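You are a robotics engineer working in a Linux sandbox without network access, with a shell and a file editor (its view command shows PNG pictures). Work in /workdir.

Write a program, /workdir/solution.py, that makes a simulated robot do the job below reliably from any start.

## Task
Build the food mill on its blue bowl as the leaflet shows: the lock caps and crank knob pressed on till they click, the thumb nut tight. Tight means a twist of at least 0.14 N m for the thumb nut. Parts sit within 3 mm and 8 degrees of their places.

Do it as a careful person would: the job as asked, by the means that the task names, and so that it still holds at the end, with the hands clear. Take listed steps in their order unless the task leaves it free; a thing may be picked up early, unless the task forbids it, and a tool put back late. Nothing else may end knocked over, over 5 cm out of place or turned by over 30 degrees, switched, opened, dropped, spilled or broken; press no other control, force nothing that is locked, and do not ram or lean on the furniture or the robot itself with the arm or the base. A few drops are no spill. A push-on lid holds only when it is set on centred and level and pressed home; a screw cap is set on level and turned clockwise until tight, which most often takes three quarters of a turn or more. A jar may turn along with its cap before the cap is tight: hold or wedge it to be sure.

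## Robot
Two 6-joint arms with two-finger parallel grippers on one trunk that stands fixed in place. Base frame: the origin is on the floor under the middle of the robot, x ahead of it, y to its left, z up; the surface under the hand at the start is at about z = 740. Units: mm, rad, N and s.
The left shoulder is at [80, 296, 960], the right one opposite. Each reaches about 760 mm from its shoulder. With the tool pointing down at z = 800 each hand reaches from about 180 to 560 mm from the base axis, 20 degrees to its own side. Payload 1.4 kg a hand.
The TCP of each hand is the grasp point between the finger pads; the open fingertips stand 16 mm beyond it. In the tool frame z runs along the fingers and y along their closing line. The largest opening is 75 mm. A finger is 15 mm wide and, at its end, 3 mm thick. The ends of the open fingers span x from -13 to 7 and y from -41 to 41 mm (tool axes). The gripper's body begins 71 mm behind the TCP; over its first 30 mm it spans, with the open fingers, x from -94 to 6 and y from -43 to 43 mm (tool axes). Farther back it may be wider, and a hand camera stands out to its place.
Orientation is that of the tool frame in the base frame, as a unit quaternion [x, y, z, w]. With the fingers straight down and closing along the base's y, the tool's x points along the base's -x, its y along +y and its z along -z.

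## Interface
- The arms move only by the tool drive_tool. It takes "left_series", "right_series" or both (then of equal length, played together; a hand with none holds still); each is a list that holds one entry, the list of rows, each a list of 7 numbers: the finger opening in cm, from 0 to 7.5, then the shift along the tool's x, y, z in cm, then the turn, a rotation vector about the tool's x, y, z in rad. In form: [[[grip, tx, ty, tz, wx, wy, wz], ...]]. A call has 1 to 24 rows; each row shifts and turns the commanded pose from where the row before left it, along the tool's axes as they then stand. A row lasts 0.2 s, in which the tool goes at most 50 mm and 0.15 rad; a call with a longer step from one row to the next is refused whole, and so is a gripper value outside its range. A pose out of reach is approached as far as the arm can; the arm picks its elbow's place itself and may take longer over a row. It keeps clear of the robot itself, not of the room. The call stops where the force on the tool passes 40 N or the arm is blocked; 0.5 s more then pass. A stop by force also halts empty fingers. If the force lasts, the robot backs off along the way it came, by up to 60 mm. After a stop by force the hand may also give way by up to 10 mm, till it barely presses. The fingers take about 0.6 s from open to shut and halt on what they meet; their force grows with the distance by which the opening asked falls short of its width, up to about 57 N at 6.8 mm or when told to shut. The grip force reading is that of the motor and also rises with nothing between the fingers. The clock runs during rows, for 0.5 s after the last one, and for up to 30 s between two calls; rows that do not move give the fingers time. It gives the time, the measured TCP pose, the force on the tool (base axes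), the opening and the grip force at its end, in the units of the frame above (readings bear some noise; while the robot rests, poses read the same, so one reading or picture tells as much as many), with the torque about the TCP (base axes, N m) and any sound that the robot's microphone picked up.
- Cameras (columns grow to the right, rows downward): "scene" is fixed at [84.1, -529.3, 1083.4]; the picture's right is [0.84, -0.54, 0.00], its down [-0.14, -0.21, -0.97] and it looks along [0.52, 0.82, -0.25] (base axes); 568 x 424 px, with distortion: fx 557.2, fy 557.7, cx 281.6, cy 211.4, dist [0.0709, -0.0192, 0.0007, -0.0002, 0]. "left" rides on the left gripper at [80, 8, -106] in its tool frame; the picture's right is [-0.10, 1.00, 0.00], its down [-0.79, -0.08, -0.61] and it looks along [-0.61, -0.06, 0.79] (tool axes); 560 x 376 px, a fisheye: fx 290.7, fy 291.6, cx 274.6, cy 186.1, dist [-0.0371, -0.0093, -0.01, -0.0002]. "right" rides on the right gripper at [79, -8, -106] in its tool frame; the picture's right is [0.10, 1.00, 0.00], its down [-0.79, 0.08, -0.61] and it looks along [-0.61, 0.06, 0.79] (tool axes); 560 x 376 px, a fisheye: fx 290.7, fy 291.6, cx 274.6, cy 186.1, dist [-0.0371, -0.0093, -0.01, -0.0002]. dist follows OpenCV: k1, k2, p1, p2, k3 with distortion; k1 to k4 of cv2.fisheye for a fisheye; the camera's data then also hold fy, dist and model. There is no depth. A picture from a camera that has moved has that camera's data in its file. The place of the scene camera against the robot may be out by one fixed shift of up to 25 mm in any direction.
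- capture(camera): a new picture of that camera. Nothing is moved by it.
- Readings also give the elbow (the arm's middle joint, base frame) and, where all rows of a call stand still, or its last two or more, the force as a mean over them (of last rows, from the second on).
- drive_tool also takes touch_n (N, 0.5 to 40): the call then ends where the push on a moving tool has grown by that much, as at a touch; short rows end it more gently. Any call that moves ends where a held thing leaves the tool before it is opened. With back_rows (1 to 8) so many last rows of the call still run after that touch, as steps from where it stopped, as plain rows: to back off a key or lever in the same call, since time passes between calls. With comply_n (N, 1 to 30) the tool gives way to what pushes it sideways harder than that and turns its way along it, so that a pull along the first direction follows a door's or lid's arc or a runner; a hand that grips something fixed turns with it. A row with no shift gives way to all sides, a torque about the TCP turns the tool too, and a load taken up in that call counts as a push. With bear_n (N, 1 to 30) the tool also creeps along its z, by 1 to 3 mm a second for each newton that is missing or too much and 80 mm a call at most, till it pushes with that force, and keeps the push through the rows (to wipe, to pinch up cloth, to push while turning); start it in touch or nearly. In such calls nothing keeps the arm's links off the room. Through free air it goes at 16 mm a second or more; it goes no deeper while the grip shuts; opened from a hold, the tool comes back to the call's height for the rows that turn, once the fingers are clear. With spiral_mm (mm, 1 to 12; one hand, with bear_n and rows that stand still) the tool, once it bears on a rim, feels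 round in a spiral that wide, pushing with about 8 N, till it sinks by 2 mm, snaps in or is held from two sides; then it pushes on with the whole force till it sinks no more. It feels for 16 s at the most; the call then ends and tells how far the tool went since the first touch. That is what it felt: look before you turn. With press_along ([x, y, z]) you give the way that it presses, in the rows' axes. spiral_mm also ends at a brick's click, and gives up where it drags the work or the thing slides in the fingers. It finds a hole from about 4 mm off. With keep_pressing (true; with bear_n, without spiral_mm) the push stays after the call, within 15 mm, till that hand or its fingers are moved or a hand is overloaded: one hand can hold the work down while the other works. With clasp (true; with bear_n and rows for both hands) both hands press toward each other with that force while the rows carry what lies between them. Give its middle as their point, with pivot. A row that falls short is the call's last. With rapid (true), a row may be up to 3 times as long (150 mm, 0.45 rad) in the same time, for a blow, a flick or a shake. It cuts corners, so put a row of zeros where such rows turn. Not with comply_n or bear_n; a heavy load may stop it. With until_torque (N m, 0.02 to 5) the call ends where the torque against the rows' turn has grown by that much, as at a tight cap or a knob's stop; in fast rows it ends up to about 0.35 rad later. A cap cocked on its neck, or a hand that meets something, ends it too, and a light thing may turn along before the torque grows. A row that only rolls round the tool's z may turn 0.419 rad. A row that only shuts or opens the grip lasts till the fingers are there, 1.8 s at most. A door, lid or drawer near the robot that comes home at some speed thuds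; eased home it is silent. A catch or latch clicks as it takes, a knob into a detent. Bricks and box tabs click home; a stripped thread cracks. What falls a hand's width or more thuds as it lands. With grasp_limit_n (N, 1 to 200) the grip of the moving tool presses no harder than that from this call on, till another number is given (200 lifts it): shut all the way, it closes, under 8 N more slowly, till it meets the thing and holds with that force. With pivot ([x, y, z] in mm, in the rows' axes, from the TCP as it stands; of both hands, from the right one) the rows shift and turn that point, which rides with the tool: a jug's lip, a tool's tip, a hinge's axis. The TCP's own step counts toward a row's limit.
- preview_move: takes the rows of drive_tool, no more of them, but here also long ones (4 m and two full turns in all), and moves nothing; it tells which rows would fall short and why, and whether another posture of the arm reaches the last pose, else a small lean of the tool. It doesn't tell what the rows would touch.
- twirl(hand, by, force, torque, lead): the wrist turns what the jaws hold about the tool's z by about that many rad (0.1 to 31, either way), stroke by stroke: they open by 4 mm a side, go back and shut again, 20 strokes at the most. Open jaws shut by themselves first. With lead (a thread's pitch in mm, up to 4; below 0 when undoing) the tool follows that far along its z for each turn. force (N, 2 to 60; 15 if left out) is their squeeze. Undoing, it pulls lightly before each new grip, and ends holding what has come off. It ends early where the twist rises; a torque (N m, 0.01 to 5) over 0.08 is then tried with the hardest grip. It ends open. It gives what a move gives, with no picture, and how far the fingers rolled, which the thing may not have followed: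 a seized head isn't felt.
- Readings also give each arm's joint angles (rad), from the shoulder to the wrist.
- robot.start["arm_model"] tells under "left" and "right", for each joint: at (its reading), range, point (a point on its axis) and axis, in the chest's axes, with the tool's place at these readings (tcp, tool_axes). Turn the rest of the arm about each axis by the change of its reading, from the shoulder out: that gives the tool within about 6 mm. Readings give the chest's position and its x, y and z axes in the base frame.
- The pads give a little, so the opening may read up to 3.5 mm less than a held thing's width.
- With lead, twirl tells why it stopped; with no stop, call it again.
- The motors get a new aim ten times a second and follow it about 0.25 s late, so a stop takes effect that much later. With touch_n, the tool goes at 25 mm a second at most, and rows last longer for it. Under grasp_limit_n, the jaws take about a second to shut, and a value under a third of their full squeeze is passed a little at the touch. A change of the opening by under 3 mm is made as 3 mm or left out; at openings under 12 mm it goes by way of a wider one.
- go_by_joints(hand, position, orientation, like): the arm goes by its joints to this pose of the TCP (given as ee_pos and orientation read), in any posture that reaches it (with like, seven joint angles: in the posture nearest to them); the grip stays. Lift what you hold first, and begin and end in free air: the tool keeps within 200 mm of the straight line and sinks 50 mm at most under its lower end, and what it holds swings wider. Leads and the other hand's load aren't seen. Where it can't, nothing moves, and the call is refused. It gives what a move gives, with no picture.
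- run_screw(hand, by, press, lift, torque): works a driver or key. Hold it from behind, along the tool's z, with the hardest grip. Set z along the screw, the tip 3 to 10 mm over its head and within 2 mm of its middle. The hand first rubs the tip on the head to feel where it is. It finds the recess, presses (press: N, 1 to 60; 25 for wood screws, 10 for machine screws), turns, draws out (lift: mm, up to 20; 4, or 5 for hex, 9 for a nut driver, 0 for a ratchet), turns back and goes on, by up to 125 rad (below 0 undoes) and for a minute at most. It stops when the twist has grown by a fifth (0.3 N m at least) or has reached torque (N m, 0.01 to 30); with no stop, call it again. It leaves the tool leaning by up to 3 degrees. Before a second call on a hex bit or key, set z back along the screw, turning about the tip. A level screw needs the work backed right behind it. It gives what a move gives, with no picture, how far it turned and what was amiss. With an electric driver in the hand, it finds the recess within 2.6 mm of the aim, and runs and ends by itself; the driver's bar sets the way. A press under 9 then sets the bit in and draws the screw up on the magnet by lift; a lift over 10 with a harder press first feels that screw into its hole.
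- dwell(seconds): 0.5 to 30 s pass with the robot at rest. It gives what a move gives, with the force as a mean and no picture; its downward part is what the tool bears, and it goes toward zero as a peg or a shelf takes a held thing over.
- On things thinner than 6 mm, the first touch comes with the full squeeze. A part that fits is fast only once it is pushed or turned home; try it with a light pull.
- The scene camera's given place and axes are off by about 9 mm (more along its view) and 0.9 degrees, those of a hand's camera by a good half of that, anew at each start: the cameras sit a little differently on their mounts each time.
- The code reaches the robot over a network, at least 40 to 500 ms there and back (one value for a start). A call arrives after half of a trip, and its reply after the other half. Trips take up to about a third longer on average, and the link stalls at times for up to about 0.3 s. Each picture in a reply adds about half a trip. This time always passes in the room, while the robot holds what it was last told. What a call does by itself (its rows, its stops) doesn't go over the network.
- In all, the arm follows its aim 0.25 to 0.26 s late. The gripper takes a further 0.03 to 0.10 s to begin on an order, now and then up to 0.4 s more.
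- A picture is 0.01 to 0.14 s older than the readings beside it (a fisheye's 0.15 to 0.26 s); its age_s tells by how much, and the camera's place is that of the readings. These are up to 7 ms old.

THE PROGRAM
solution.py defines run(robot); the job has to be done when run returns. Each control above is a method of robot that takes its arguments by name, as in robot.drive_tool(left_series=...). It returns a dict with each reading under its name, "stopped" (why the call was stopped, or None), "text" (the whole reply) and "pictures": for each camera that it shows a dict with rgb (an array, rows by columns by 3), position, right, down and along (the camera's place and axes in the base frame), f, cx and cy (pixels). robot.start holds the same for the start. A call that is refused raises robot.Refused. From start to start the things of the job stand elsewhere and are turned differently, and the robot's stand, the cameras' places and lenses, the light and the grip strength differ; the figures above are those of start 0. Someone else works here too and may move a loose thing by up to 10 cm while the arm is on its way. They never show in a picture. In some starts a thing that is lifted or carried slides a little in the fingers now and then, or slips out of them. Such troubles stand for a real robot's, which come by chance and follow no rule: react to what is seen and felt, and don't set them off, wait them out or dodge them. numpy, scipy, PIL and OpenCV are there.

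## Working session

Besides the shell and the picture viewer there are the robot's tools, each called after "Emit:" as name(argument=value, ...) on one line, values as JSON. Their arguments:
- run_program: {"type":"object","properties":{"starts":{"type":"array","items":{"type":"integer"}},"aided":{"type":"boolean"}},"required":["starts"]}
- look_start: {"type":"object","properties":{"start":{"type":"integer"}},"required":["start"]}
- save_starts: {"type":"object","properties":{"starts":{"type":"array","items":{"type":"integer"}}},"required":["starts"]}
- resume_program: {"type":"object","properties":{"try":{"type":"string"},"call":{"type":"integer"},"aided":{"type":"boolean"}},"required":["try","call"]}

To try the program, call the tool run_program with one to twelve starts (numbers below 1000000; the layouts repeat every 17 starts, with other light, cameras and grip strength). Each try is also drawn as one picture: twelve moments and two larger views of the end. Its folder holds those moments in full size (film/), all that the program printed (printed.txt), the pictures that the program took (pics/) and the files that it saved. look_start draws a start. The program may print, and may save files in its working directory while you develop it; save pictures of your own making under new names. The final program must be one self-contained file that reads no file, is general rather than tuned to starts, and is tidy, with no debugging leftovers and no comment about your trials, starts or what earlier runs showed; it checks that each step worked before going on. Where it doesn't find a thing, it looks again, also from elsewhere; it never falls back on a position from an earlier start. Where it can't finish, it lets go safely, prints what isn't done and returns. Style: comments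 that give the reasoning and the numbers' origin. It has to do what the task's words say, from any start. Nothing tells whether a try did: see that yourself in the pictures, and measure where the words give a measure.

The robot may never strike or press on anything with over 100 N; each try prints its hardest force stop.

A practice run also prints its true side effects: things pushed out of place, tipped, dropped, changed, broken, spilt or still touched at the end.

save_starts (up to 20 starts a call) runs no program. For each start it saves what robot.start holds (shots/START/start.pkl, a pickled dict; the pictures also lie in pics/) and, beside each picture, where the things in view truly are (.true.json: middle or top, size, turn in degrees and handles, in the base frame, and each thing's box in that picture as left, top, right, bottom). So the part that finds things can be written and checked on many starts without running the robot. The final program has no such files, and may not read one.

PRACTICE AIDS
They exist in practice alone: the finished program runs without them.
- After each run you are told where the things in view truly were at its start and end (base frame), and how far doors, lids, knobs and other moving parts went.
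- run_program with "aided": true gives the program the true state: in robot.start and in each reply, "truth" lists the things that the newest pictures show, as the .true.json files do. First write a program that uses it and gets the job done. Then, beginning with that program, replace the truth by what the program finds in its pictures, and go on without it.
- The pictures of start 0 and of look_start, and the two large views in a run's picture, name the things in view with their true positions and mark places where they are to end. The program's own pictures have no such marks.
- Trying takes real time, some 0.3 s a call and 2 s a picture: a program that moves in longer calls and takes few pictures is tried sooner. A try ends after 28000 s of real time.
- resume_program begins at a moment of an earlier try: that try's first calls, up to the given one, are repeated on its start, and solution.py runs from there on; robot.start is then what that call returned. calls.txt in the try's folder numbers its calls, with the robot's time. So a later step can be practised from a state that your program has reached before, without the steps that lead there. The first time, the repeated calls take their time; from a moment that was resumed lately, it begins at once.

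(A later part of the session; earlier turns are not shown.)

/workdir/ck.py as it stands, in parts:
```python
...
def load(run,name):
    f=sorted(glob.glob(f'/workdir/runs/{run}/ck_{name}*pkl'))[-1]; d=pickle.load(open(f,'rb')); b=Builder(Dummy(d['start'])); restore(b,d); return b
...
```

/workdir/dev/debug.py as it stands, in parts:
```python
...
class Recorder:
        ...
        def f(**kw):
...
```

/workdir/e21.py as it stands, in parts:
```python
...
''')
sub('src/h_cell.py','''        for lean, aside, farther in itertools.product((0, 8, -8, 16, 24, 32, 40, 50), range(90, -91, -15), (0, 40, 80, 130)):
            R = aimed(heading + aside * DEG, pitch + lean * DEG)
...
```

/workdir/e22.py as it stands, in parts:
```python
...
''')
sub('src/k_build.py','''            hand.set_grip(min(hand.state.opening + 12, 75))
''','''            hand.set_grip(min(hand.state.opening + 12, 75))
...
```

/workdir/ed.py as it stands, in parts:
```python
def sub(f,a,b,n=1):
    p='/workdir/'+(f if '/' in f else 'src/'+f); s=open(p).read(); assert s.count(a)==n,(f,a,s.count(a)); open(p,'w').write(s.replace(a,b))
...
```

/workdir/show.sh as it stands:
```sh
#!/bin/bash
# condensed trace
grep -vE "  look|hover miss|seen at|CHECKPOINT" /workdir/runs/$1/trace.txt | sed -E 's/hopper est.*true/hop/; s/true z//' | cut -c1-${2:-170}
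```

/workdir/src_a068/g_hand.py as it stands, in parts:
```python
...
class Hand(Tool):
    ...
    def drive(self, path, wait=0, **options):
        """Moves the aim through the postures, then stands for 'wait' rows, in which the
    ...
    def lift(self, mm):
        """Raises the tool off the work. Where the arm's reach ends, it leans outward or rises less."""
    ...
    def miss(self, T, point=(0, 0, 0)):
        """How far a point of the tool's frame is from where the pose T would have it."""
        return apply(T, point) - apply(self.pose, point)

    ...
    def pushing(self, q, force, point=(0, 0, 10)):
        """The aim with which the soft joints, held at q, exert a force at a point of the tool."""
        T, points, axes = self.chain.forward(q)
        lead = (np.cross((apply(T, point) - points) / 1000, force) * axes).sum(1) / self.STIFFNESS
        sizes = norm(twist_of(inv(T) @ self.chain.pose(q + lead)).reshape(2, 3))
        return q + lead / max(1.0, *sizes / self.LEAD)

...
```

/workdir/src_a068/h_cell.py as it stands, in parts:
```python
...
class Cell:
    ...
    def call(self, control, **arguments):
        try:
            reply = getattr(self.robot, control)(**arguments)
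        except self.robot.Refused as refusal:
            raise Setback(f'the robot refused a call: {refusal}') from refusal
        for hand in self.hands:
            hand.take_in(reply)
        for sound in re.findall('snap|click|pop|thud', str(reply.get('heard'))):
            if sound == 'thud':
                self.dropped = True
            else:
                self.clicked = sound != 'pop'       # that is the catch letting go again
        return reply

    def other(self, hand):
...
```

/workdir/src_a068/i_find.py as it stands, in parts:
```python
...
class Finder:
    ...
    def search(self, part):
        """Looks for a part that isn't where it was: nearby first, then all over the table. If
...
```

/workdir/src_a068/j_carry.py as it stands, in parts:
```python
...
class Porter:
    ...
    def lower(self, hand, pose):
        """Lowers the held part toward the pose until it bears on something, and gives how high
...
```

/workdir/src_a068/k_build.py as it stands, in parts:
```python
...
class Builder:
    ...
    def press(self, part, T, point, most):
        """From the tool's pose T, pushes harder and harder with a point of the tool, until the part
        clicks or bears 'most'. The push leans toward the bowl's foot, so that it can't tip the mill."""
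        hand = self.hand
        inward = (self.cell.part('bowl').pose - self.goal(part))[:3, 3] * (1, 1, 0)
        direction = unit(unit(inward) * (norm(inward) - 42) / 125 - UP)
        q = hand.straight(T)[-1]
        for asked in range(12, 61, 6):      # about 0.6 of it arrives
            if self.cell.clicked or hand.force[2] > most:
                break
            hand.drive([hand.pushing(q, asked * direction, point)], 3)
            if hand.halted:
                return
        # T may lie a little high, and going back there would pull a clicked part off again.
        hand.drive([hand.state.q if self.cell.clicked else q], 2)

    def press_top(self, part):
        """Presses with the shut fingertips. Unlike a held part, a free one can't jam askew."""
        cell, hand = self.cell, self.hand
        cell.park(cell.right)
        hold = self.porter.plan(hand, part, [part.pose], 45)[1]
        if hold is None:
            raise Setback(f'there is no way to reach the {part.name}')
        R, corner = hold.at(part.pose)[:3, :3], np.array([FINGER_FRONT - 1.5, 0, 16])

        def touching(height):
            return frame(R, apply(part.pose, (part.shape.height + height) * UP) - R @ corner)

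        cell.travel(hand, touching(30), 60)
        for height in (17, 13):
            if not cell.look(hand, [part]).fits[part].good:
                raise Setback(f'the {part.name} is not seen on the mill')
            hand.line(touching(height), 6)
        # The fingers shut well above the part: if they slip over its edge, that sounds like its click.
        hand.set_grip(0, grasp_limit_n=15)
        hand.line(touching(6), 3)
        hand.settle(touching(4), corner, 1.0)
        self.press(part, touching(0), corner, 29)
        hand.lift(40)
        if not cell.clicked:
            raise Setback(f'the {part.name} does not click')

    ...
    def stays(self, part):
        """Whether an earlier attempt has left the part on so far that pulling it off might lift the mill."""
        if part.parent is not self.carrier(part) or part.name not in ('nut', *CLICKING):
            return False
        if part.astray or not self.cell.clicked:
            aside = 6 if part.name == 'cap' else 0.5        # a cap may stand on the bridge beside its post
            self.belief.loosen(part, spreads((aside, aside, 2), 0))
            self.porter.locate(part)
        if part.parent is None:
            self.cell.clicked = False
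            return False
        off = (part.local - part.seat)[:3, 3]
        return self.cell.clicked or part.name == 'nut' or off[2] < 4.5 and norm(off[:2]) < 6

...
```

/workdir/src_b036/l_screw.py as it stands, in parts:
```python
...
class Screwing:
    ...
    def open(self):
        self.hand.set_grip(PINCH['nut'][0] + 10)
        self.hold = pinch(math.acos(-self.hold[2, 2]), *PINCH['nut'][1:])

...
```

```bash
cd /workdir; for r in 059_start152 060_start156 060_start161 061_start167 062_start178 062_start187 062_start188; do echo $r; ./show.sh $r 160 | grep -A3 "PRESS TOP" | head -8; done; python3 - <<'E'
import pickle
log=pickle.load(open('runs/067_start213/log.pkl','rb'))['log']
for i in (466,467,470,475,477,481,482,485):
    n,k,r=log[i]; print(i,n,[(t['name'],{a:b for a,b in t.items() if a not in('name','box')}) for t in r.get('truth',[]) if 'cap' in t['name']][:1])
print(log[481][2]['text'])
print(log[532][2]['text'])
E
```

```text
059_start152
[513]  PRESS TOP
[525]   !! ['heard: snap']
[526]  pressed True [[0.65, -0.37, 0.81], [-0.65, 0.3, 0.62], [-3.06, 1.27, 15.59], [-1.95, 0.39, 11.55]]
[527] == crank
060_start156
[680]  PRESS TOP
[684]   SURPRISE l bridge
[693]   !! ['heard: snap']
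[694]  pressed True [[0.21, 0.12, 0.93], [-0.09, 0.08, 0.78], [-1.2, -0.12, 10.53], [-5.0, -0.05, 2.5]]
--
[750]  PRESS TOP
[753]   SURPRISE l hopper
[753]   SURPRISE l cap
060_start161
[513]  PRESS TOP
[525]   !! ['heard: snap']
[526]  pressed True [[2.19, -0.37, 0.58], [3.17, -1.59, 0.59], [-1.46, 0.82, 10.76], [0.47, 0.19, 5.71]]
[527] == cap
061_start167
[506]  PRESS TOP
[519]   !! ['heard: snap']
[520]  pressed True [[-4.08, 1.4, -0.5], [0.51, -0.01, 1.22], [-0.47, -0.64, 11.35], [-1.07, -0.13, 5.55]]
[521] == cap
062_start178
[719]  PRESS TOP
[731]   !! ['heard: snap']
[732]  pressed True [[0.29, 0.55, 1.41], [0.16, 0.37, 0.8], [-3.85, 1.14, 11.68], [-3.42, 1.49, 5.37]]
[733] == crank
062_start187
[633]  PRESS TOP
[644]   !! ['heard: snap']
[645]  pressed True [[0.9, -0.23, 1.11], [-1.85, 0.41, -0.23], [-1.33, -1.12, 13.57], [-3.56, 0.59, 2.75]]
[646] == crank
062_start188
[530]  PRESS TOP
[543]   !! ['heard: snap']
[544]  pressed True [[1.35, -0.39, 0.74], [1.83, -0.47, 0.65], [-0.97, -0.3, 11.1], [-4.3, 2.09, 3.57]]
[545] == cap
466 drive_tool [('lock cap', {'centre': [338.0, 244.0, 748.0], 'size': [17.0, 17.0, 17.0], 'yaw': 1.0, 'tilt': 0, 'foot_top_z': [740.0, 757.0]})]
467 drive_tool [('lock cap', {'centre': [338.0, 244.0, 748.0], 'size': [17.0, 17.0, 17.0], 'yaw': 1.0, 'tilt': 0, 'foot_top_z': [740.0, 757.0]})]
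470 capture [('lock cap', {'centre': [338.0, 244.0, 748.0], 'size': [17.0, 17.0, 17.0], 'yaw': 1.0, 'tilt': 0, 'foot_top_z': [740.0, 757.0]})]
475 capture [('lock cap', {'centre': [338.0, 244.0, 748.0], 'size': [17.0, 17.0, 17.0], 'yaw': 1.0, 'tilt': 0, 'foot_top_z': [740.0, 757.0]})]
477 capture [('lock cap', {'centre': [338.0, 244.0, 748.0], 'size': [17.0, 17.0, 17.0], 'yaw': 1.0, 'tilt': 0, 'foot_top_z': [740.0, 757.0]})]
481 drive_tool [('lock cap', {'centre': [338.0, 244.0, 748.0], 'size': [17.0, 17.0, 17.0], 'yaw': 1.0, 'tilt': 0, 'foot_top_z': [740.0, 757.0]})]
482 drive_tool [('lock cap', {'centre': [338.0, 244.0, 748.0], 'size': [17.0, 17.0, 17.0], 'yaw': 1.0, 'tilt': 0, 'foot_top_z': [740.0, 757.0]})]
485 drive_tool [('lock cap', {'centre': [338.0, 244.0, 748.0], 'size': [17.0, 17.0, 17.0], 'yaw': 1.0, 'tilt': 0, 'foot_top_z': [740.0, 757.0]})]
clock: 739.9
left_ee_pos: [518.1, 0.9, 912.0]
left_orientation: [0.244, 0.93, -0.08, 0.261]
left_wrist_force: [-2.4, 1.8, -1.3]
left_mean force: [-0.33, 0.57, 0.11]
left_torque: [0.0, 0.06, 0.01]
left_opening: 0.4
left_grip_force: 0.1
left_joint angles: [0.578, 0.78, 0.0, 1.063, 0.744, 1.583, 0.061]
left_elbow: [232.1, 188.0, 1148.0]
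right_ee_pos: [309.6, -409.9, 922.0]
right_orientation: [0.239, 0.969, -0.021, 0.064]
right_wrist_force: [0.6, -0.2, -0.7]
right_mean force: [0.78, -0.34, -0.47]
right_torque: [-0.03, -0.04, -0.04]
right_opening: 74.9
right_grip_force: 0.1
right_joint angles: [-0.414, 0.07, 0.0, 1.97, 0.967, 1.59, 0.068]
right_elbow: [95.1, -315.1, 1223.0]
left joints allow a turn about the tool's z of: [2.094, -1.92]
chest position: [-0.1, 0.0, 960.1]
chest axes: [[1.0, 0.0, 0.0], [0.0, 1.0, 0.0], [0.0, 0.0, 1.0]]
heard: snap
clock: 806.2
left_ee_pos: [446.6, 134.4, 890.5]
left_orientation: [0.245, 0.935, -0.074, 0.245]
left_wrist_force: [-2.3, 1.3, 9.1]
left_mean force: [-2.96, 2.07, 9.02]
left_torque: [0.1, 0.15, 0.0]
left_opening: 15.5
left_grip_force: 59.2
left_joint angles: [0.384, 0.328, 0.0, 1.841, 0.461, 1.489, -0.108]
left_elbow: [158.1, 261.0, 1210.3]
right_ee_pos: [384.3, 72.7, 911.4]
right_orientation: [-0.33, 0.802, 0.218, 0.447]
right_wrist_force: [0.2, -0.9, 0.5]
right_mean force: [0.04, -0.15, 0.62]
right_torque: [-0.05, 0.03, 0.02]
right_opening: 74.9
right_grip_force: 0.1
right_joint angles: [0.852, 0.305, 0.0, 2.1, -0.304, 1.578, 0.068]
right_elbow: [126.2, -225.0, 1211.8]
left joints allow a turn about the tool's z of: [1.047, -2.269]
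chest position: [-0.2, 0.0, 960.1]
chest axes: [[1.0, 0.0, 0.0002], [0.0, 1.0, 0.0], [-0.0002, 0.0, 1.0]]
heard: snap
```

```bash
cd /workdir; ls runs/067_start213 | head -30; ls runs/067_start213/pics | wc -l; grep -n -i "snap" runs/067_start213/calls.txt | head; sed -n 478,490p runs/067_start213/calls.txt | cut -c1-200; grep -n "'cap'" src/c_parts.py src/j_carry.py; grep -n FINGER_FRONT src/*.py | head -4
```

```text
calls.txt
ck_10_595.pkl
ck_11_950.pkl
ck_1_19.pkl
ck_2_87.pkl
ck_3_160.pkl
ck_4_224.pkl
ck_5_281.pkl
ck_6_334.pkl
ck_7_419.pkl
ck_8_486.pkl
ck_9_540.pkl
ck_end.pkl
ck_screw.pkl
ck_tighten.pkl
film
film.png
log.pkl
ov
pics
printed.txt
solution.py
trace.txt
520
478 511.8 s drive_tool
479 513.0 s drive_tool
480 514.3 s drive_tool
481 515.5 s drive_tool
482 516.6 s drive_tool
483 517.4 s drive_tool
484 519.1 s drive_tool
485 519.2 s capture
486 519.6 s capture
487 519.9 s preview_move
488 524.2 s drive_tool
489 524.4 s preview_move
490 524.5 s preview_move
src/c_parts.py:38:    'cap': Shape(rod(8.25, 0, 16.4)),
src/c_parts.py:49:RESTS = {'spring': [UPRIGHT, ON_SIDE], 'collar': [UPRIGHT, ON_SIDE], 'cap': [UPRIGHT, ON_SIDE],
src/j_carry.py:10:         'bridge': (22, 2, 10), 'cap': (16.5, 5, 16.5), 'crank': (22.5, 2, 10), 'nut': (26.5, 11, 21.5),
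src/j_carry.py:13:WAIST = {'rotor': 72, 'spring': 11, 'collar': 5.5, 'cap': 9.5, 'nut': 17.5, 'knob': 18.8}
src/j_carry.py:14:FACES = {'collar': 10, 'bridge': 10, 'crank': 10, 'cap': 16.4, 'knob': 31.3}
src/j_carry.py:377:        if part.name in ('cap', 'knob') and (fallen(part.pose) or not there):
src/c_parts.py:89:FINGER_FRONT = 6.5
src/c_parts.py:94:    corners = [[(x, side * y, z) for x in (FINGER_FRONT, back) for y in (0, thick)]
src/c_parts.py:105:    return np.vstack([np.column_stack([back + (FINGER_FRONT - back) * k, side * y, z])
src/c_parts.py:138:        outer = [(FINGER_FRONT, 2.95, 14), (FINGER_FRONT, 7.1, -10.3), (FINGER_FRONT, 22.2, -47)]
```

```bash
cd /workdir; python3 - <<'E'
import pickle,numpy as np
from scipy.spatial.transform import Rotation as Ro
for run,k0 in (('067_start213',0),('067_start220',0),('067_start217',0),('062_start188',0),('061_start167',0),('062_start187',1)):
    log=pickle.load(open(f'runs/{run}/log.pkl','rb'))['log']
    j=[i for i,(n,k,r) in enumerate(log) if n=='drive_tool' and 'snap' in r.get('text','')][k0]
    print(run,j)
    for i in range(j-5,j+4):
        n,k,r=log[i]
        if n!='drive_tool': continue
        R=Ro.from_quat(r['left_orientation']).as_matrix(); tip=np.array(r['left_ee_pos'])+R@[5,0,16]
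        print(' ',i,np.round(tip,1),r.get('left_mean force'),r['left_wrist_force'],r['left_opening'],len(k['left_series'][0]),[(t['centre'],t['foot_top_z'],t['tilt']) for t in r.get('truth',[]) if 'cap' in t['name'] and t['centre'][2]>800],r.get('heard'))
E
```

```text
067_start213 481
  476 [5.197e+02 8.000e-01 9.044e+02] [2.02, -1.16, 1.04] [0.7, -1.3, 0.5] 59.8 5 [([525.0, 12.0, 875.0], [866.0, 883.0], 0)] None
  478 [523.5  -1.7 904.6] [-1.18, 0.58, -0.58] [-3.2, 1.9, -0.8] 59.8 3 [([525.0, 12.0, 875.0], [866.0, 883.0], 0)] None
  479 [526.   -3.5 905.8] [-0.47, 0.35, -0.45] [-0.5, 0.3, -0.1] 0.4 1 [([525.0, 12.0, 875.0], [866.0, 883.0], 0)] None
  480 [526.1  -3.5 905.7] [0.14, -0.09, -0.15] [0.3, 0.2, 0.7] 0.4 1 [([525.0, 12.0, 875.0], [866.0, 883.0], 0)] None
  481 [521.5  -1.5 895.8] [-0.33, 0.57, 0.11] [-2.4, 1.8, -1.3] 0.4 5 [([525.0, 12.0, 875.0], [866.0, 883.0], 0)] snap
  482 [524.6  -3.3 898.2] [-4.09, 2.74, -0.55] [-3.5, 3.5, -0.8] 0.4 3 [([525.0, 12.0, 875.0], [866.0, 883.0], 0)] None
  483 [522.7  -3.2 896.1] [1.1, -0.42, 1.11] [1.8, -0.6, 0.6] 0.4 3 [([525.0, 12.0, 875.0], [866.0, 883.0], 0)] None
  484 [523.2  -3.7 896.5] [-2.67, 2.07, -0.56] [-4.0, 3.1, -1.5] 0.4 3 [([525.0, 12.0, 875.0], [866.0, 883.0], 0)] None
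067_start220 537
  533 [583.6 152.1 901.5] [-1.83, 0.38, 0.55] [-2.2, 0.4, 1.3] 59.5 3 [([579.0, 156.0, 875.0], [866.0, 883.0], 0)] None
  534 [587.2 151.1 901.3] [-0.04, -0.1, 0.25] [-4.0, 0.4, -0.9] 0.0 1 [([579.0, 156.0, 875.0], [866.0, 883.0], 0)] None
  535 [587.3 151.1 901.3] [-3.63, 0.74, -0.88] [-2.7, 0.8, -0.6] 0.0 1 [([579.0, 156.0, 875.0], [866.0, 883.0], 0)] None
  536 [581.9 151.9 892.2] [3.47, -0.66, 2.87] [3.2, -0.8, 2.3] 0.0 5 [([580.0, 156.0, 875.0], [866.0, 883.0], 0)] None
  537 [582.8 150.2 893.5] [-3.13, 1.05, -0.53] [-3.9, 1.1, -0.6] 0.0 3 [([580.0, 156.0, 875.0], [866.0, 883.0], 0)] snap
  538 [583.8 149.9 894. ] [-3.96, 1.64, -0.48] [-4.4, 0.8, -0.4] 0.0 3 [([580.0, 156.0, 875.0], [866.0, 883.0], 0)] None
  539 [583.9 149.8 894. ] [-3.75, 1.48, -0.57] [-3.9, 1.3, -2.3] 0.0 3 [([580.0, 156.0, 875.0], [866.0, 883.0], 0)] None
  540 [586.4 148.8 935.4] [-3.96, 1.53, -1.15] [-4.3, 2.1, -1.7] 0.0 6 [([580.0, 156.0, 875.0], [866.0, 883.0], 0)] None
067_start217 676
  672 [618.4 101.6 891.4] [2.24, -0.88, 0.52] [2.1, -1.0, 0.2] 59.7 3 [([616.0, 103.0, 875.0], [866.0, 883.0], 0)] None
  673 [620.4 101.  891.4] [1.05, -0.54, 0.05] [-2.7, -0.2, -0.4] 0.0 1 [([616.0, 103.0, 875.0], [866.0, 883.0], 0)] None
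  674 [620.4 101.  891.5] [-2.69, 0.53, -0.81] [-1.9, 0.5, -1.0] 0.0 1 [([616.0, 103.0, 875.0], [866.0, 883.0], 0)] None
  675 [617.  102.5 885.1] [3.85, -0.95, 2.2] [2.8, -1.3, 2.2] 0.0 4 [([617.0, 103.0, 875.0], [866.0, 883.0], 1)] None
  676 [616.9 102.  885.2] [-1.68, 0.64, -0.58] [-1.7, -0.1, -0.7] 0.0 3 [([616.0, 103.0, 875.0], [866.0, 883.0], 0)] snap
  677 [621.2  98.5 888.8] [-4.61, 1.63, -0.55] [-4.4, 1.1, -1.0] 0.0 3 [([616.0, 103.0, 875.0], [866.0, 883.0], 0)] None
  678 [618.4  99.  884.3] [2.5, -0.13, 3.67] [2.5, -0.1, 3.2] 0.0 3 [([617.0, 103.0, 875.0], [866.0, 883.0], 0)] None
  679 [619.4  98.9 883.6] [1.33, -0.13, 4.63] [1.4, -0.1, 4.2] 0.0 3 [([617.0, 102.0, 874.0], [866.0, 883.0], 1)] None
062_start188 542
  537 [581.6 108.7 889.4] [2.51, -1.31, 0.51] [2.3, -1.9, 1.0] 59.9 3 [([579.0, 111.0, 875.0], [866.0, 883.0], 0)] None
  538 [581.5 108.7 888.5] [0.63, -0.24, -0.07] [-0.9, 1.1, -0.9] 0.0 1 [([579.0, 111.0, 875.0], [866.0, 883.0], 0)] None
  539 [581.6 108.6 888.7] [-1.63, 0.48, -1.07] [-1.0, 0.0, -0.7] 0.0 1 [([579.0, 111.0, 875.0], [866.0, 883.0], 0)] None
  540 [582.2 108.1 888.2] [1.35, -0.39, 0.74] [1.5, 0.4, 0.3] 0.0 4 [([579.0, 111.0, 875.0], [866.0, 883.0], 0)] None
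  541 [581.7 107.8 884. ] [1.83, -0.47, 0.65] [2.0, -1.0, 0.5] 0.0 3 [([580.0, 111.0, 875.0], [866.0, 883.0], 0)] None
  542 [582.8 106.8 878.1] [-0.97, -0.3, 11.1] [-1.1, -0.6, 11.1] 0.0 4 [([582.0, 110.0, 873.0], [864.0, 882.0], 1)] snap
  543 [583.8 104.7 880.6] [-4.3, 2.09, 3.57] [-5.2, 2.0, 2.9] 0.0 3 [([582.0, 110.0, 873.0], [864.0, 882.0], 1)] None
  544 [584.6 105.3 918.1] [-3.3, 1.59, -0.73] [-3.8, 1.4, -1.6] 0.0 6 [([580.0, 111.0, 873.0], [865.0, 882.0], 0)] None
  545 [442.6  26.8 829.2] [-0.36, 0.23, 1.08] [1.1, 0.4, 0.5] 74.6 13 [([580.0, 111.0, 873.0], [865.0, 882.0], 0)] None
061_start167 518
  513 [575.   77.5 896.1] [-0.94, 0.32, -0.14] [-0.7, 0.1, -0.6] 0.2 1 [([571.0, 78.0, 875.0], [866.0, 883.0], 0)] None
  514 [575.   77.5 896.1] [-0.54, 0.13, 0.15] [-0.5, 0.4, 0.2] 0.2 1 [([571.0, 78.0, 875.0], [866.0, 883.0], 0)] None
  515 [571.1  79.2 883.4] [-1.19, 0.41, -0.5] [-1.9, 0.9, -0.6] 0.2 6 [([571.0, 78.0, 875.0], [866.0, 883.0], 0)] None
  516 [572.6  76.2 886.2] [-4.08, 1.4, -0.5] [-3.5, 1.6, -0.7] 0.2 3 [([571.0, 78.0, 875.0], [866.0, 883.0], 0)] None
  517 [571.1  76.5 884. ] [0.51, -0.01, 1.22] [0.0, -0.4, 0.8] 0.2 3 [([571.0, 78.0, 875.0], [866.0, 883.0], 0)] None
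  518 [573.6  78.2 876.3] [-0.47, -0.64, 11.35] [-0.3, -0.1, 11.6] 0.2 4 [([575.0, 76.0, 873.0], [864.0, 881.0], 2)] snap
  519 [576.4  76.9 878.7] [-1.07, -0.13, 5.55] [-2.2, -0.6, 4.3] 0.2 3 [([576.0, 75.0, 872.0], [863.0, 881.0], 3)] None
  520 [575.4  77.5 915.1] [-2.12, 0.67, -0.54] [-3.2, 0.1, -1.4] 0.2 4 [([573.0, 78.0, 873.0], [865.0, 882.0], 0)] None
  521 [334.  286.3 908.1] None [2.8, 0.1, 0.1] 0.2 14 [([573.0, 78.0, 873.0], [865.0, 882.0], 0)] None
062_start187 643
  638 [456.2 229.3 893. ] [-0.2, 0.48, 0.96] [-0.1, 0.0, 2.1] 59.5 3 [([455.0, 232.0, 875.0], [866.0, 883.0], 0), ([595.0, 271.0, 873.0], [865.0, 882.0], 0)] None
  639 [457.5 229.1 892.4] [0.52, -0.09, 0.43] [0.0, 0.5, 0.2] 0.0 1 [([455.0, 232.0, 875.0], [866.0, 883.0], 0), ([595.0, 271.0, 873.0], [865.0, 882.0], 0)] None
  640 [457.5 229.1 892.4] [0.48, 0.1, 0.59] [0.2, 0.1, 0.1] 0.0 1 [([455.0, 232.0, 875.0], [866.0, 883.0], 0), ([595.0, 271.0, 873.0], [865.0, 882.0], 0)] None
  641 [455.1 230.4 886.7] [0.9, -0.23, 1.11] [0.9, 0.3, 0.5] 0.0 5 [([455.0, 232.0, 875.0], [866.0, 883.0], 0), ([595.0, 271.0, 873.0], [865.0, 882.0], 0)] None
  642 [455.7 230.3 885.2] [-1.85, 0.41, -0.23] [-1.4, 0.8, 0.2] 0.0 3 [([455.0, 232.0, 875.0], [866.0, 883.0], 0), ([595.0, 271.0, 873.0], [865.0, 882.0], 0)] None
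  643 [455.4 231.5 880.6] [-1.33, -1.12, 13.57] [-1.9, -1.1, 12.9] 0.0 4 [([455.0, 232.0, 873.0], [865.0, 882.0], 0), ([595.0, 271.0, 874.0], [865.0, 882.0], 0)] snap
  644 [455.5 230.1 881.9] [-3.56, 0.59, 2.75] [-3.3, 0.4, 1.5] 0.0 3 [([455.0, 232.0, 873.0], [865.0, 882.0], 0), ([595.0, 271.0, 873.0], [865.0, 882.0], 0)] None
  645 [457.2 231.2 917.7] [-0.02, -0.02, -1.24] [-0.9, 0.3, -1.5] 0.0 6 [([455.0, 232.0, 873.0], [865.0, 882.0], 0), ([595.0, 271.0, 873.0], [865.0, 882.0], 0)] None
  646 [348.  496.3 827.5] [0.0, -0.2, 1.13] [-0.3, -0.4, 1.5] 74.8 17 [([455.0, 232.0, 873.0], [865.0, 882.0], 0), ([595.0, 271.0, 873.0], [865.0, 882.0], 0)] None
```

```bash
cd /workdir; cat > sn.py <<'E'
import pickle,numpy as np,glob,re
from multiprocessing import Pool
def one(f):
    log=pickle.load(open(f,'rb'))['log']; out=[]; prev=None
    for i,(n,k,r) in enumerate(log):
        if not isinstance(r,dict) or 'left_wrist_force' not in r: continue
        F=r.get('left_mean force',r['left_wrist_force'])
        if re.search('snap|click|pop',str(r.get('heard'))):
            zs=[(t['name'][-4:],t['centre'][2]) for t in r.get('truth',[]) if ('cap' in t['name'] or 'knob' in t['name']) and t['centre'][2]>800]
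            out.append(f"{f[5:17]} {i} {n[:5]} {r['heard']} pre {prev:.1f} F {F[2]:.1f}/{r['left_wrist_force'][2]:.1f} op {r['left_opening']:.0f} "+' '.join(f'{a}{b:.0f}' for a,b in zs))
        prev=F[2]
    return out
fs=sorted(glob.glob('runs/06[0-37]_start*/log.pkl'))
with Pool(4) as p: rows=sum(p.map(one,fs),[])
print(len(rows))
lo=[r for r in rows if float(re.search(r'F (\S+)/',r).group(1))<7]
print('\n'.join(lo))
print(np.percentile([float(re.search(r'F (\S+)/',r).group(1)) for r in rows],[5,10,25,50,75,95]))
E
timeout 100 python3 sn.py; grep -n "clicked" src/j_carry.py src/l_screw.py src/i_find.py; sed -n '/def lower/,/def feel/p' src/j_carry.py
```

```text
170
060_start157 503 drive snap pre 5.4 F 5.7/1.4 op 16  cap873
060_start158 632 drive snap pre 6.1 F 5.8/5.8 op 16  cap873  cap873
061_start172 625 drive snap pre 5.3 F 6.5/4.2 op 16  cap873
061_start173 691 drive snap pre 3.6 F 6.6/0.1 op 16  cap873  cap873
063_start191 698 drive snap pre 5.2 F 5.9/6.4 op 16  cap873  cap874
067_start213 481 drive snap pre -0.1 F 0.1/-1.3 op 0  cap875
067_start215 540 drive snap pre 1.5 F 6.3/5.8 op 16  cap873  cap874
067_start217 676 drive snap pre 2.2 F -0.6/-0.7 op 0  cap875
067_start220 537 drive snap pre 2.9 F -0.5/-0.6 op 0  cap875
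067_start221 586 drive snap pre 3.2 F 6.5/5.4 op 16  cap873  cap874
[ 6.545  8.08   9.525 11.4   13.875 17.155]
    def lower(self, hand, pose):
        """Lowers the held part toward the pose until it bears on something, and gives how high
        over the pose that is. In free air friction changes the force read by up to 3 N."""
        def height():
            return hand.load.pose[2, 3] - pose[2, 3]

        free, planned, level = hand.force[2], hand.straight(self.tool_for(hand, raised(pose, height())))[-1], height()
        while level > -9 and hand.force[2] < free + 4:
            level -= 3
            q = hand.straight(self.tool_for(hand, raised(pose, level)))[-1]
            hand.drive([hand.aim + q - planned + 0.6 * (planned - hand.state.q)], 2)
            planned = q
            if hand.halted or hand.emptied():
                raise Setback(f'lowering the {hand.load.name} was stopped: {hand.halted}')
        return height() + hand.SAG * (hand.force[2] - free)

    def feel(self, hand, pose):
```

```bash
cd /workdir; python3 - <<'E'
from ed import sub
sub('src/h_cell.py',"""            else:
                self.clicked = sound != 'pop'       # that is the catch letting go again
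""","""            elif sound == 'pop':        # a catch letting go again
                self.clicked = False
            else:
                # A finger that flicks off an edge sounds like a catch, but bears nothing afterward.
                self.snapped = True
                self.clicked |= bool(self.left.force[2] > 3)
""")
sub('src/k_build.py','''        clicks or bears 'most'. The push leans toward the bowl's foot, so that it can't tip the mill."""''',
'''        clicks or bears 'most'; gives whether it bore that. The push leans toward the bowl's foot, so
        that it can't tip the mill."""''')
sub('src/k_build.py','''            if self.cell.clicked or hand.force[2] > most:
                break
            hand.drive([hand.pushing(q, asked * direction, point)], 3)
            if hand.halted:
                return
        # T may lie a little high, and going back there would pull a clicked part off again.
        hand.drive([hand.state.q if self.cell.clicked else q], 2)
''','''            # A finger that has slipped off a cap finds the bridge 16 mm lower.
            slipped = hand.miss(T, point)[2] - hand.SAG * hand.force[2] > 10
            bore = hand.force[2] > most and not slipped
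            if self.cell.clicked or bore or slipped:
                break
            hand.drive([hand.pushing(q, asked * direction, point)], 3)
            if hand.halted:
                return False
        # T may lie a little high, and going back there would pull a clicked part off again.
        hand.drive([hand.state.q if self.cell.clicked or slipped else q], 2)
        return bore
''')
sub('src/k_build.py','''        self.press(part, touching(0), corner, 29)
        hand.lift(40)
''','''        # If it bears far more than a catch needs, a doubtful sound before was its click after all.
        if self.press(part, touching(0), corner, 29) and cell.snapped:
            cell.clicked = True
        hand.lift(40)
''')
sub('src/k_build.py','''                self.cell.clicked = False
                if not self.persist''','''                self.cell.clicked = self.cell.snapped = False
                if not self.persist''')
sub('src/k_build.py','''            self.cell.clicked = False
            return False''','''            self.cell.clicked = self.cell.snapped = False
            return False''')
E
sed -n 1,20p src/h_cell.py; ./show.sh 067_start218 200 | sed -n '/== nut/,$p' | head -40; ./show.sh 067_start219 200 | sed -n '/== rotor/,$p' | head -30
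```

```text
# ----------------------------------------------------------------------------------------------
# The work cell: both hands, the parts, and what must be kept clear of.
# ----------------------------------------------------------------------------------------------

PARTS = ['bowl', 'hopper', 'disc', 'rotor', 'spring', 'collar', 'bridge', 'cap', 'cap', 'crank', 'nut', 'knob']
NEAREST_WALL = 365.0                # until it is seen: the left shoulder itself needs this much room
STAND = (160.0, 850.0)              # the front and top of the robot's own stand, by preview_move
BERTH = 32.0                        # room wanted under way: at full speed the soft arm strays by 25 mm


class Cell:
    def __init__(self, robot):
        self.robot, self.belief = robot, Belief()
        self.left, self.right = self.hands = Hand(self, 'left'), Hand(self, 'right')
        self.parts = [Thing(self.belief, name, SHAPES[name]) for name in PARTS]
        self.clutter = []           # (shape, pose) of other things on the table
        self.front, self.wall = 200.0, NEAREST_WALL       # the table's near and left edges
        self.clicked = False        # whether the part being put on has been heard to click
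        self.dropped = False        # or to land after a fall

[790] == nut
[794]  pick left pitch 28 nut est [438.2 235.8 750.8] y-1 t0.0 z740.0 true [440 237 751] y-65 t0 z740
[801] SETBACK the nut is not where it was seen
[801] WITHDRAW left None False
[805] WITHDRAW right None False
[809] == nut
[814]  mill hop [515 122 830] y-35 t0 z784
[821]  crank askew 0.1 (true 0) crank -35/-35 rotor 145/-35 sd 0.4 nut-rot -32
[821] SEARCH nut
[828]  find True nut est [432.8 181.  750.8] y0 t0.0 z740.0 true [434 182 751] y-67 t0 z740
[835]  pick left pitch 50 nut est [432.8 179.9 750.8] y-0 t0.0 z740.0 true [434 182 751] y-67 t0 z740
[848]  picked left open 25.4 slid [ 0.3 -0.7 -1.5  0.   0.5  0. ]
[848]  tight way left 0.14
[848] SETBACK no clear way for the left arm
[848] WITHDRAW left nut False
[861]  lower nut -> 2.6 at [ 1.1 -1.5 -0.1] F [-3.33  1.46  7.37]
[864] WITHDRAW right None False
[868] == nut
[869]  tight way left 0.66
[875]  mill hop [515 122 830] y-35 t0 z784
[882]  crank askew 0.8 (true 0) crank -35/-35 rotor 144/-35 sd 0.3 nut-rot -32
[882] SEARCH nut
[888]  find True nut est [435.5 181.2 750.8] y0 t0.0 z740.0 true [436 181 751] y-67 t0 z740
[894]  pick left pitch 50 nut est [435.5 180.  750.8] y0 t0.0 z740.0 true [436 181 751] y-67 t0 z740
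[909]  picked left open 25.4 slid [ 0.4 -0.8 -0.8  0.   0.2 -0. ]
[909]  tight way left 0.10
[909] SETBACK no clear way for the left arm
[909] WITHDRAW left nut False
[922]  lower nut -> 1.6 at [ 3.6 -1.4 -0.6] F [-2.27  1.88  6.39]
[925] WITHDRAW right None False
[929] == nut
[930]  tight way left 0.63
[936]  mill hop [515 122 830] y-35 t0 z784
[944]  crank askew -0.1 (true 0) crank -35/-35 rotor 145/-35 sd 0.3 nut-rot -32
[944] SEARCH nut
[952]  find True nut est [439.8 180.8 750.8] y0 t0.0 z740.0 true [441 181 751] y-67 t0 z740
[958]  pick left pitch 50 nut est [440.2 180.  750.8] y0 t0.0 z740.0 true [441 181 751] y-67 t0 z740
[971]  picked left open 25.4 slid [ 0.4 -0.9 -0.2 -0.1  0.5  0. ]
[971]  tight way left 0.10
[971] SETBACK no clear way for the left arm
[145] == rotor
[149]  pick left pitch 40 rotor est [550.8 -85.5 789.6] y136 t0.1 z740.1 true [550 -85 790] y-43 t0 z740
[161]  picked left open 10.0 slid [ 3.2  0.8 -0.1  0.2 -0.8  0.3]
[162]   !! ['heard: thud', 'stopped in row 8 (left hand): the held thing left the tool; the commanded pose is now the measured one']
[162] SETBACK the left arm was stopped: stopped in row 8 (left hand): the held thing left the tool; the commanded pose is now the measured one
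[162] WITHDRAW left rotor False
[166] WITHDRAW right None False
[170] == rotor
[176]  mill hop [481  92 830] y-11 t0 z784
[176] SEARCH rotor
[183]  find False rotor est [545.5 -37.2 789.5] y137 t0.0 z740.0 true [546   1 758] y46 t108 z704
[204]  find False rotor est [545.5 -37.2 789.5] y137 t0.0 z740.0 true [546   1 758] y46 t108 z704
[219]  find True rotor est [547.8  -0.9 758.2] y-135 t108.1 z773.6 true [546   1 758] y46 t108 z704
[227] SETBACK there is no way to hold the rotor
[227] WITHDRAW left None False
[231] WITHDRAW right None False
[235] == rotor
[241]  mill hop [481  92 830] y-11 t0 z784
[241] SEARCH rotor
[249]  find False rotor est [547.4   2.2 757.7] y41 t109.0 z773.8 true [546   1 758] y46 t108 z704
[271]  find False rotor est [547.4   2.2 757.7] y41 t109.0 z773.8 true [546   1 758] y46 t108 z704
[285]  find True rotor est [546.6  -1.9 757.6] y43 t109.6 z774.2 true [546   1 758] y46 t108 z704
[291] SETBACK there is no way to hold the rotor
[291] WITHDRAW left None False
[295] WITHDRAW right None False
[299] == rotor
[304]  mill hop [481  92 830] y-11 t0 z784
[304] SEARCH rotor
[313]  find False rotor est [547.3   0.2 757.5] y41 t108.8 z773.5 true [546   1 758] y46 t108 z704
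[332]  find False rotor est [547.3   0.2 757.5] y41 t108.8 z773.5 true [546   1 758] y46 t108 z704
```

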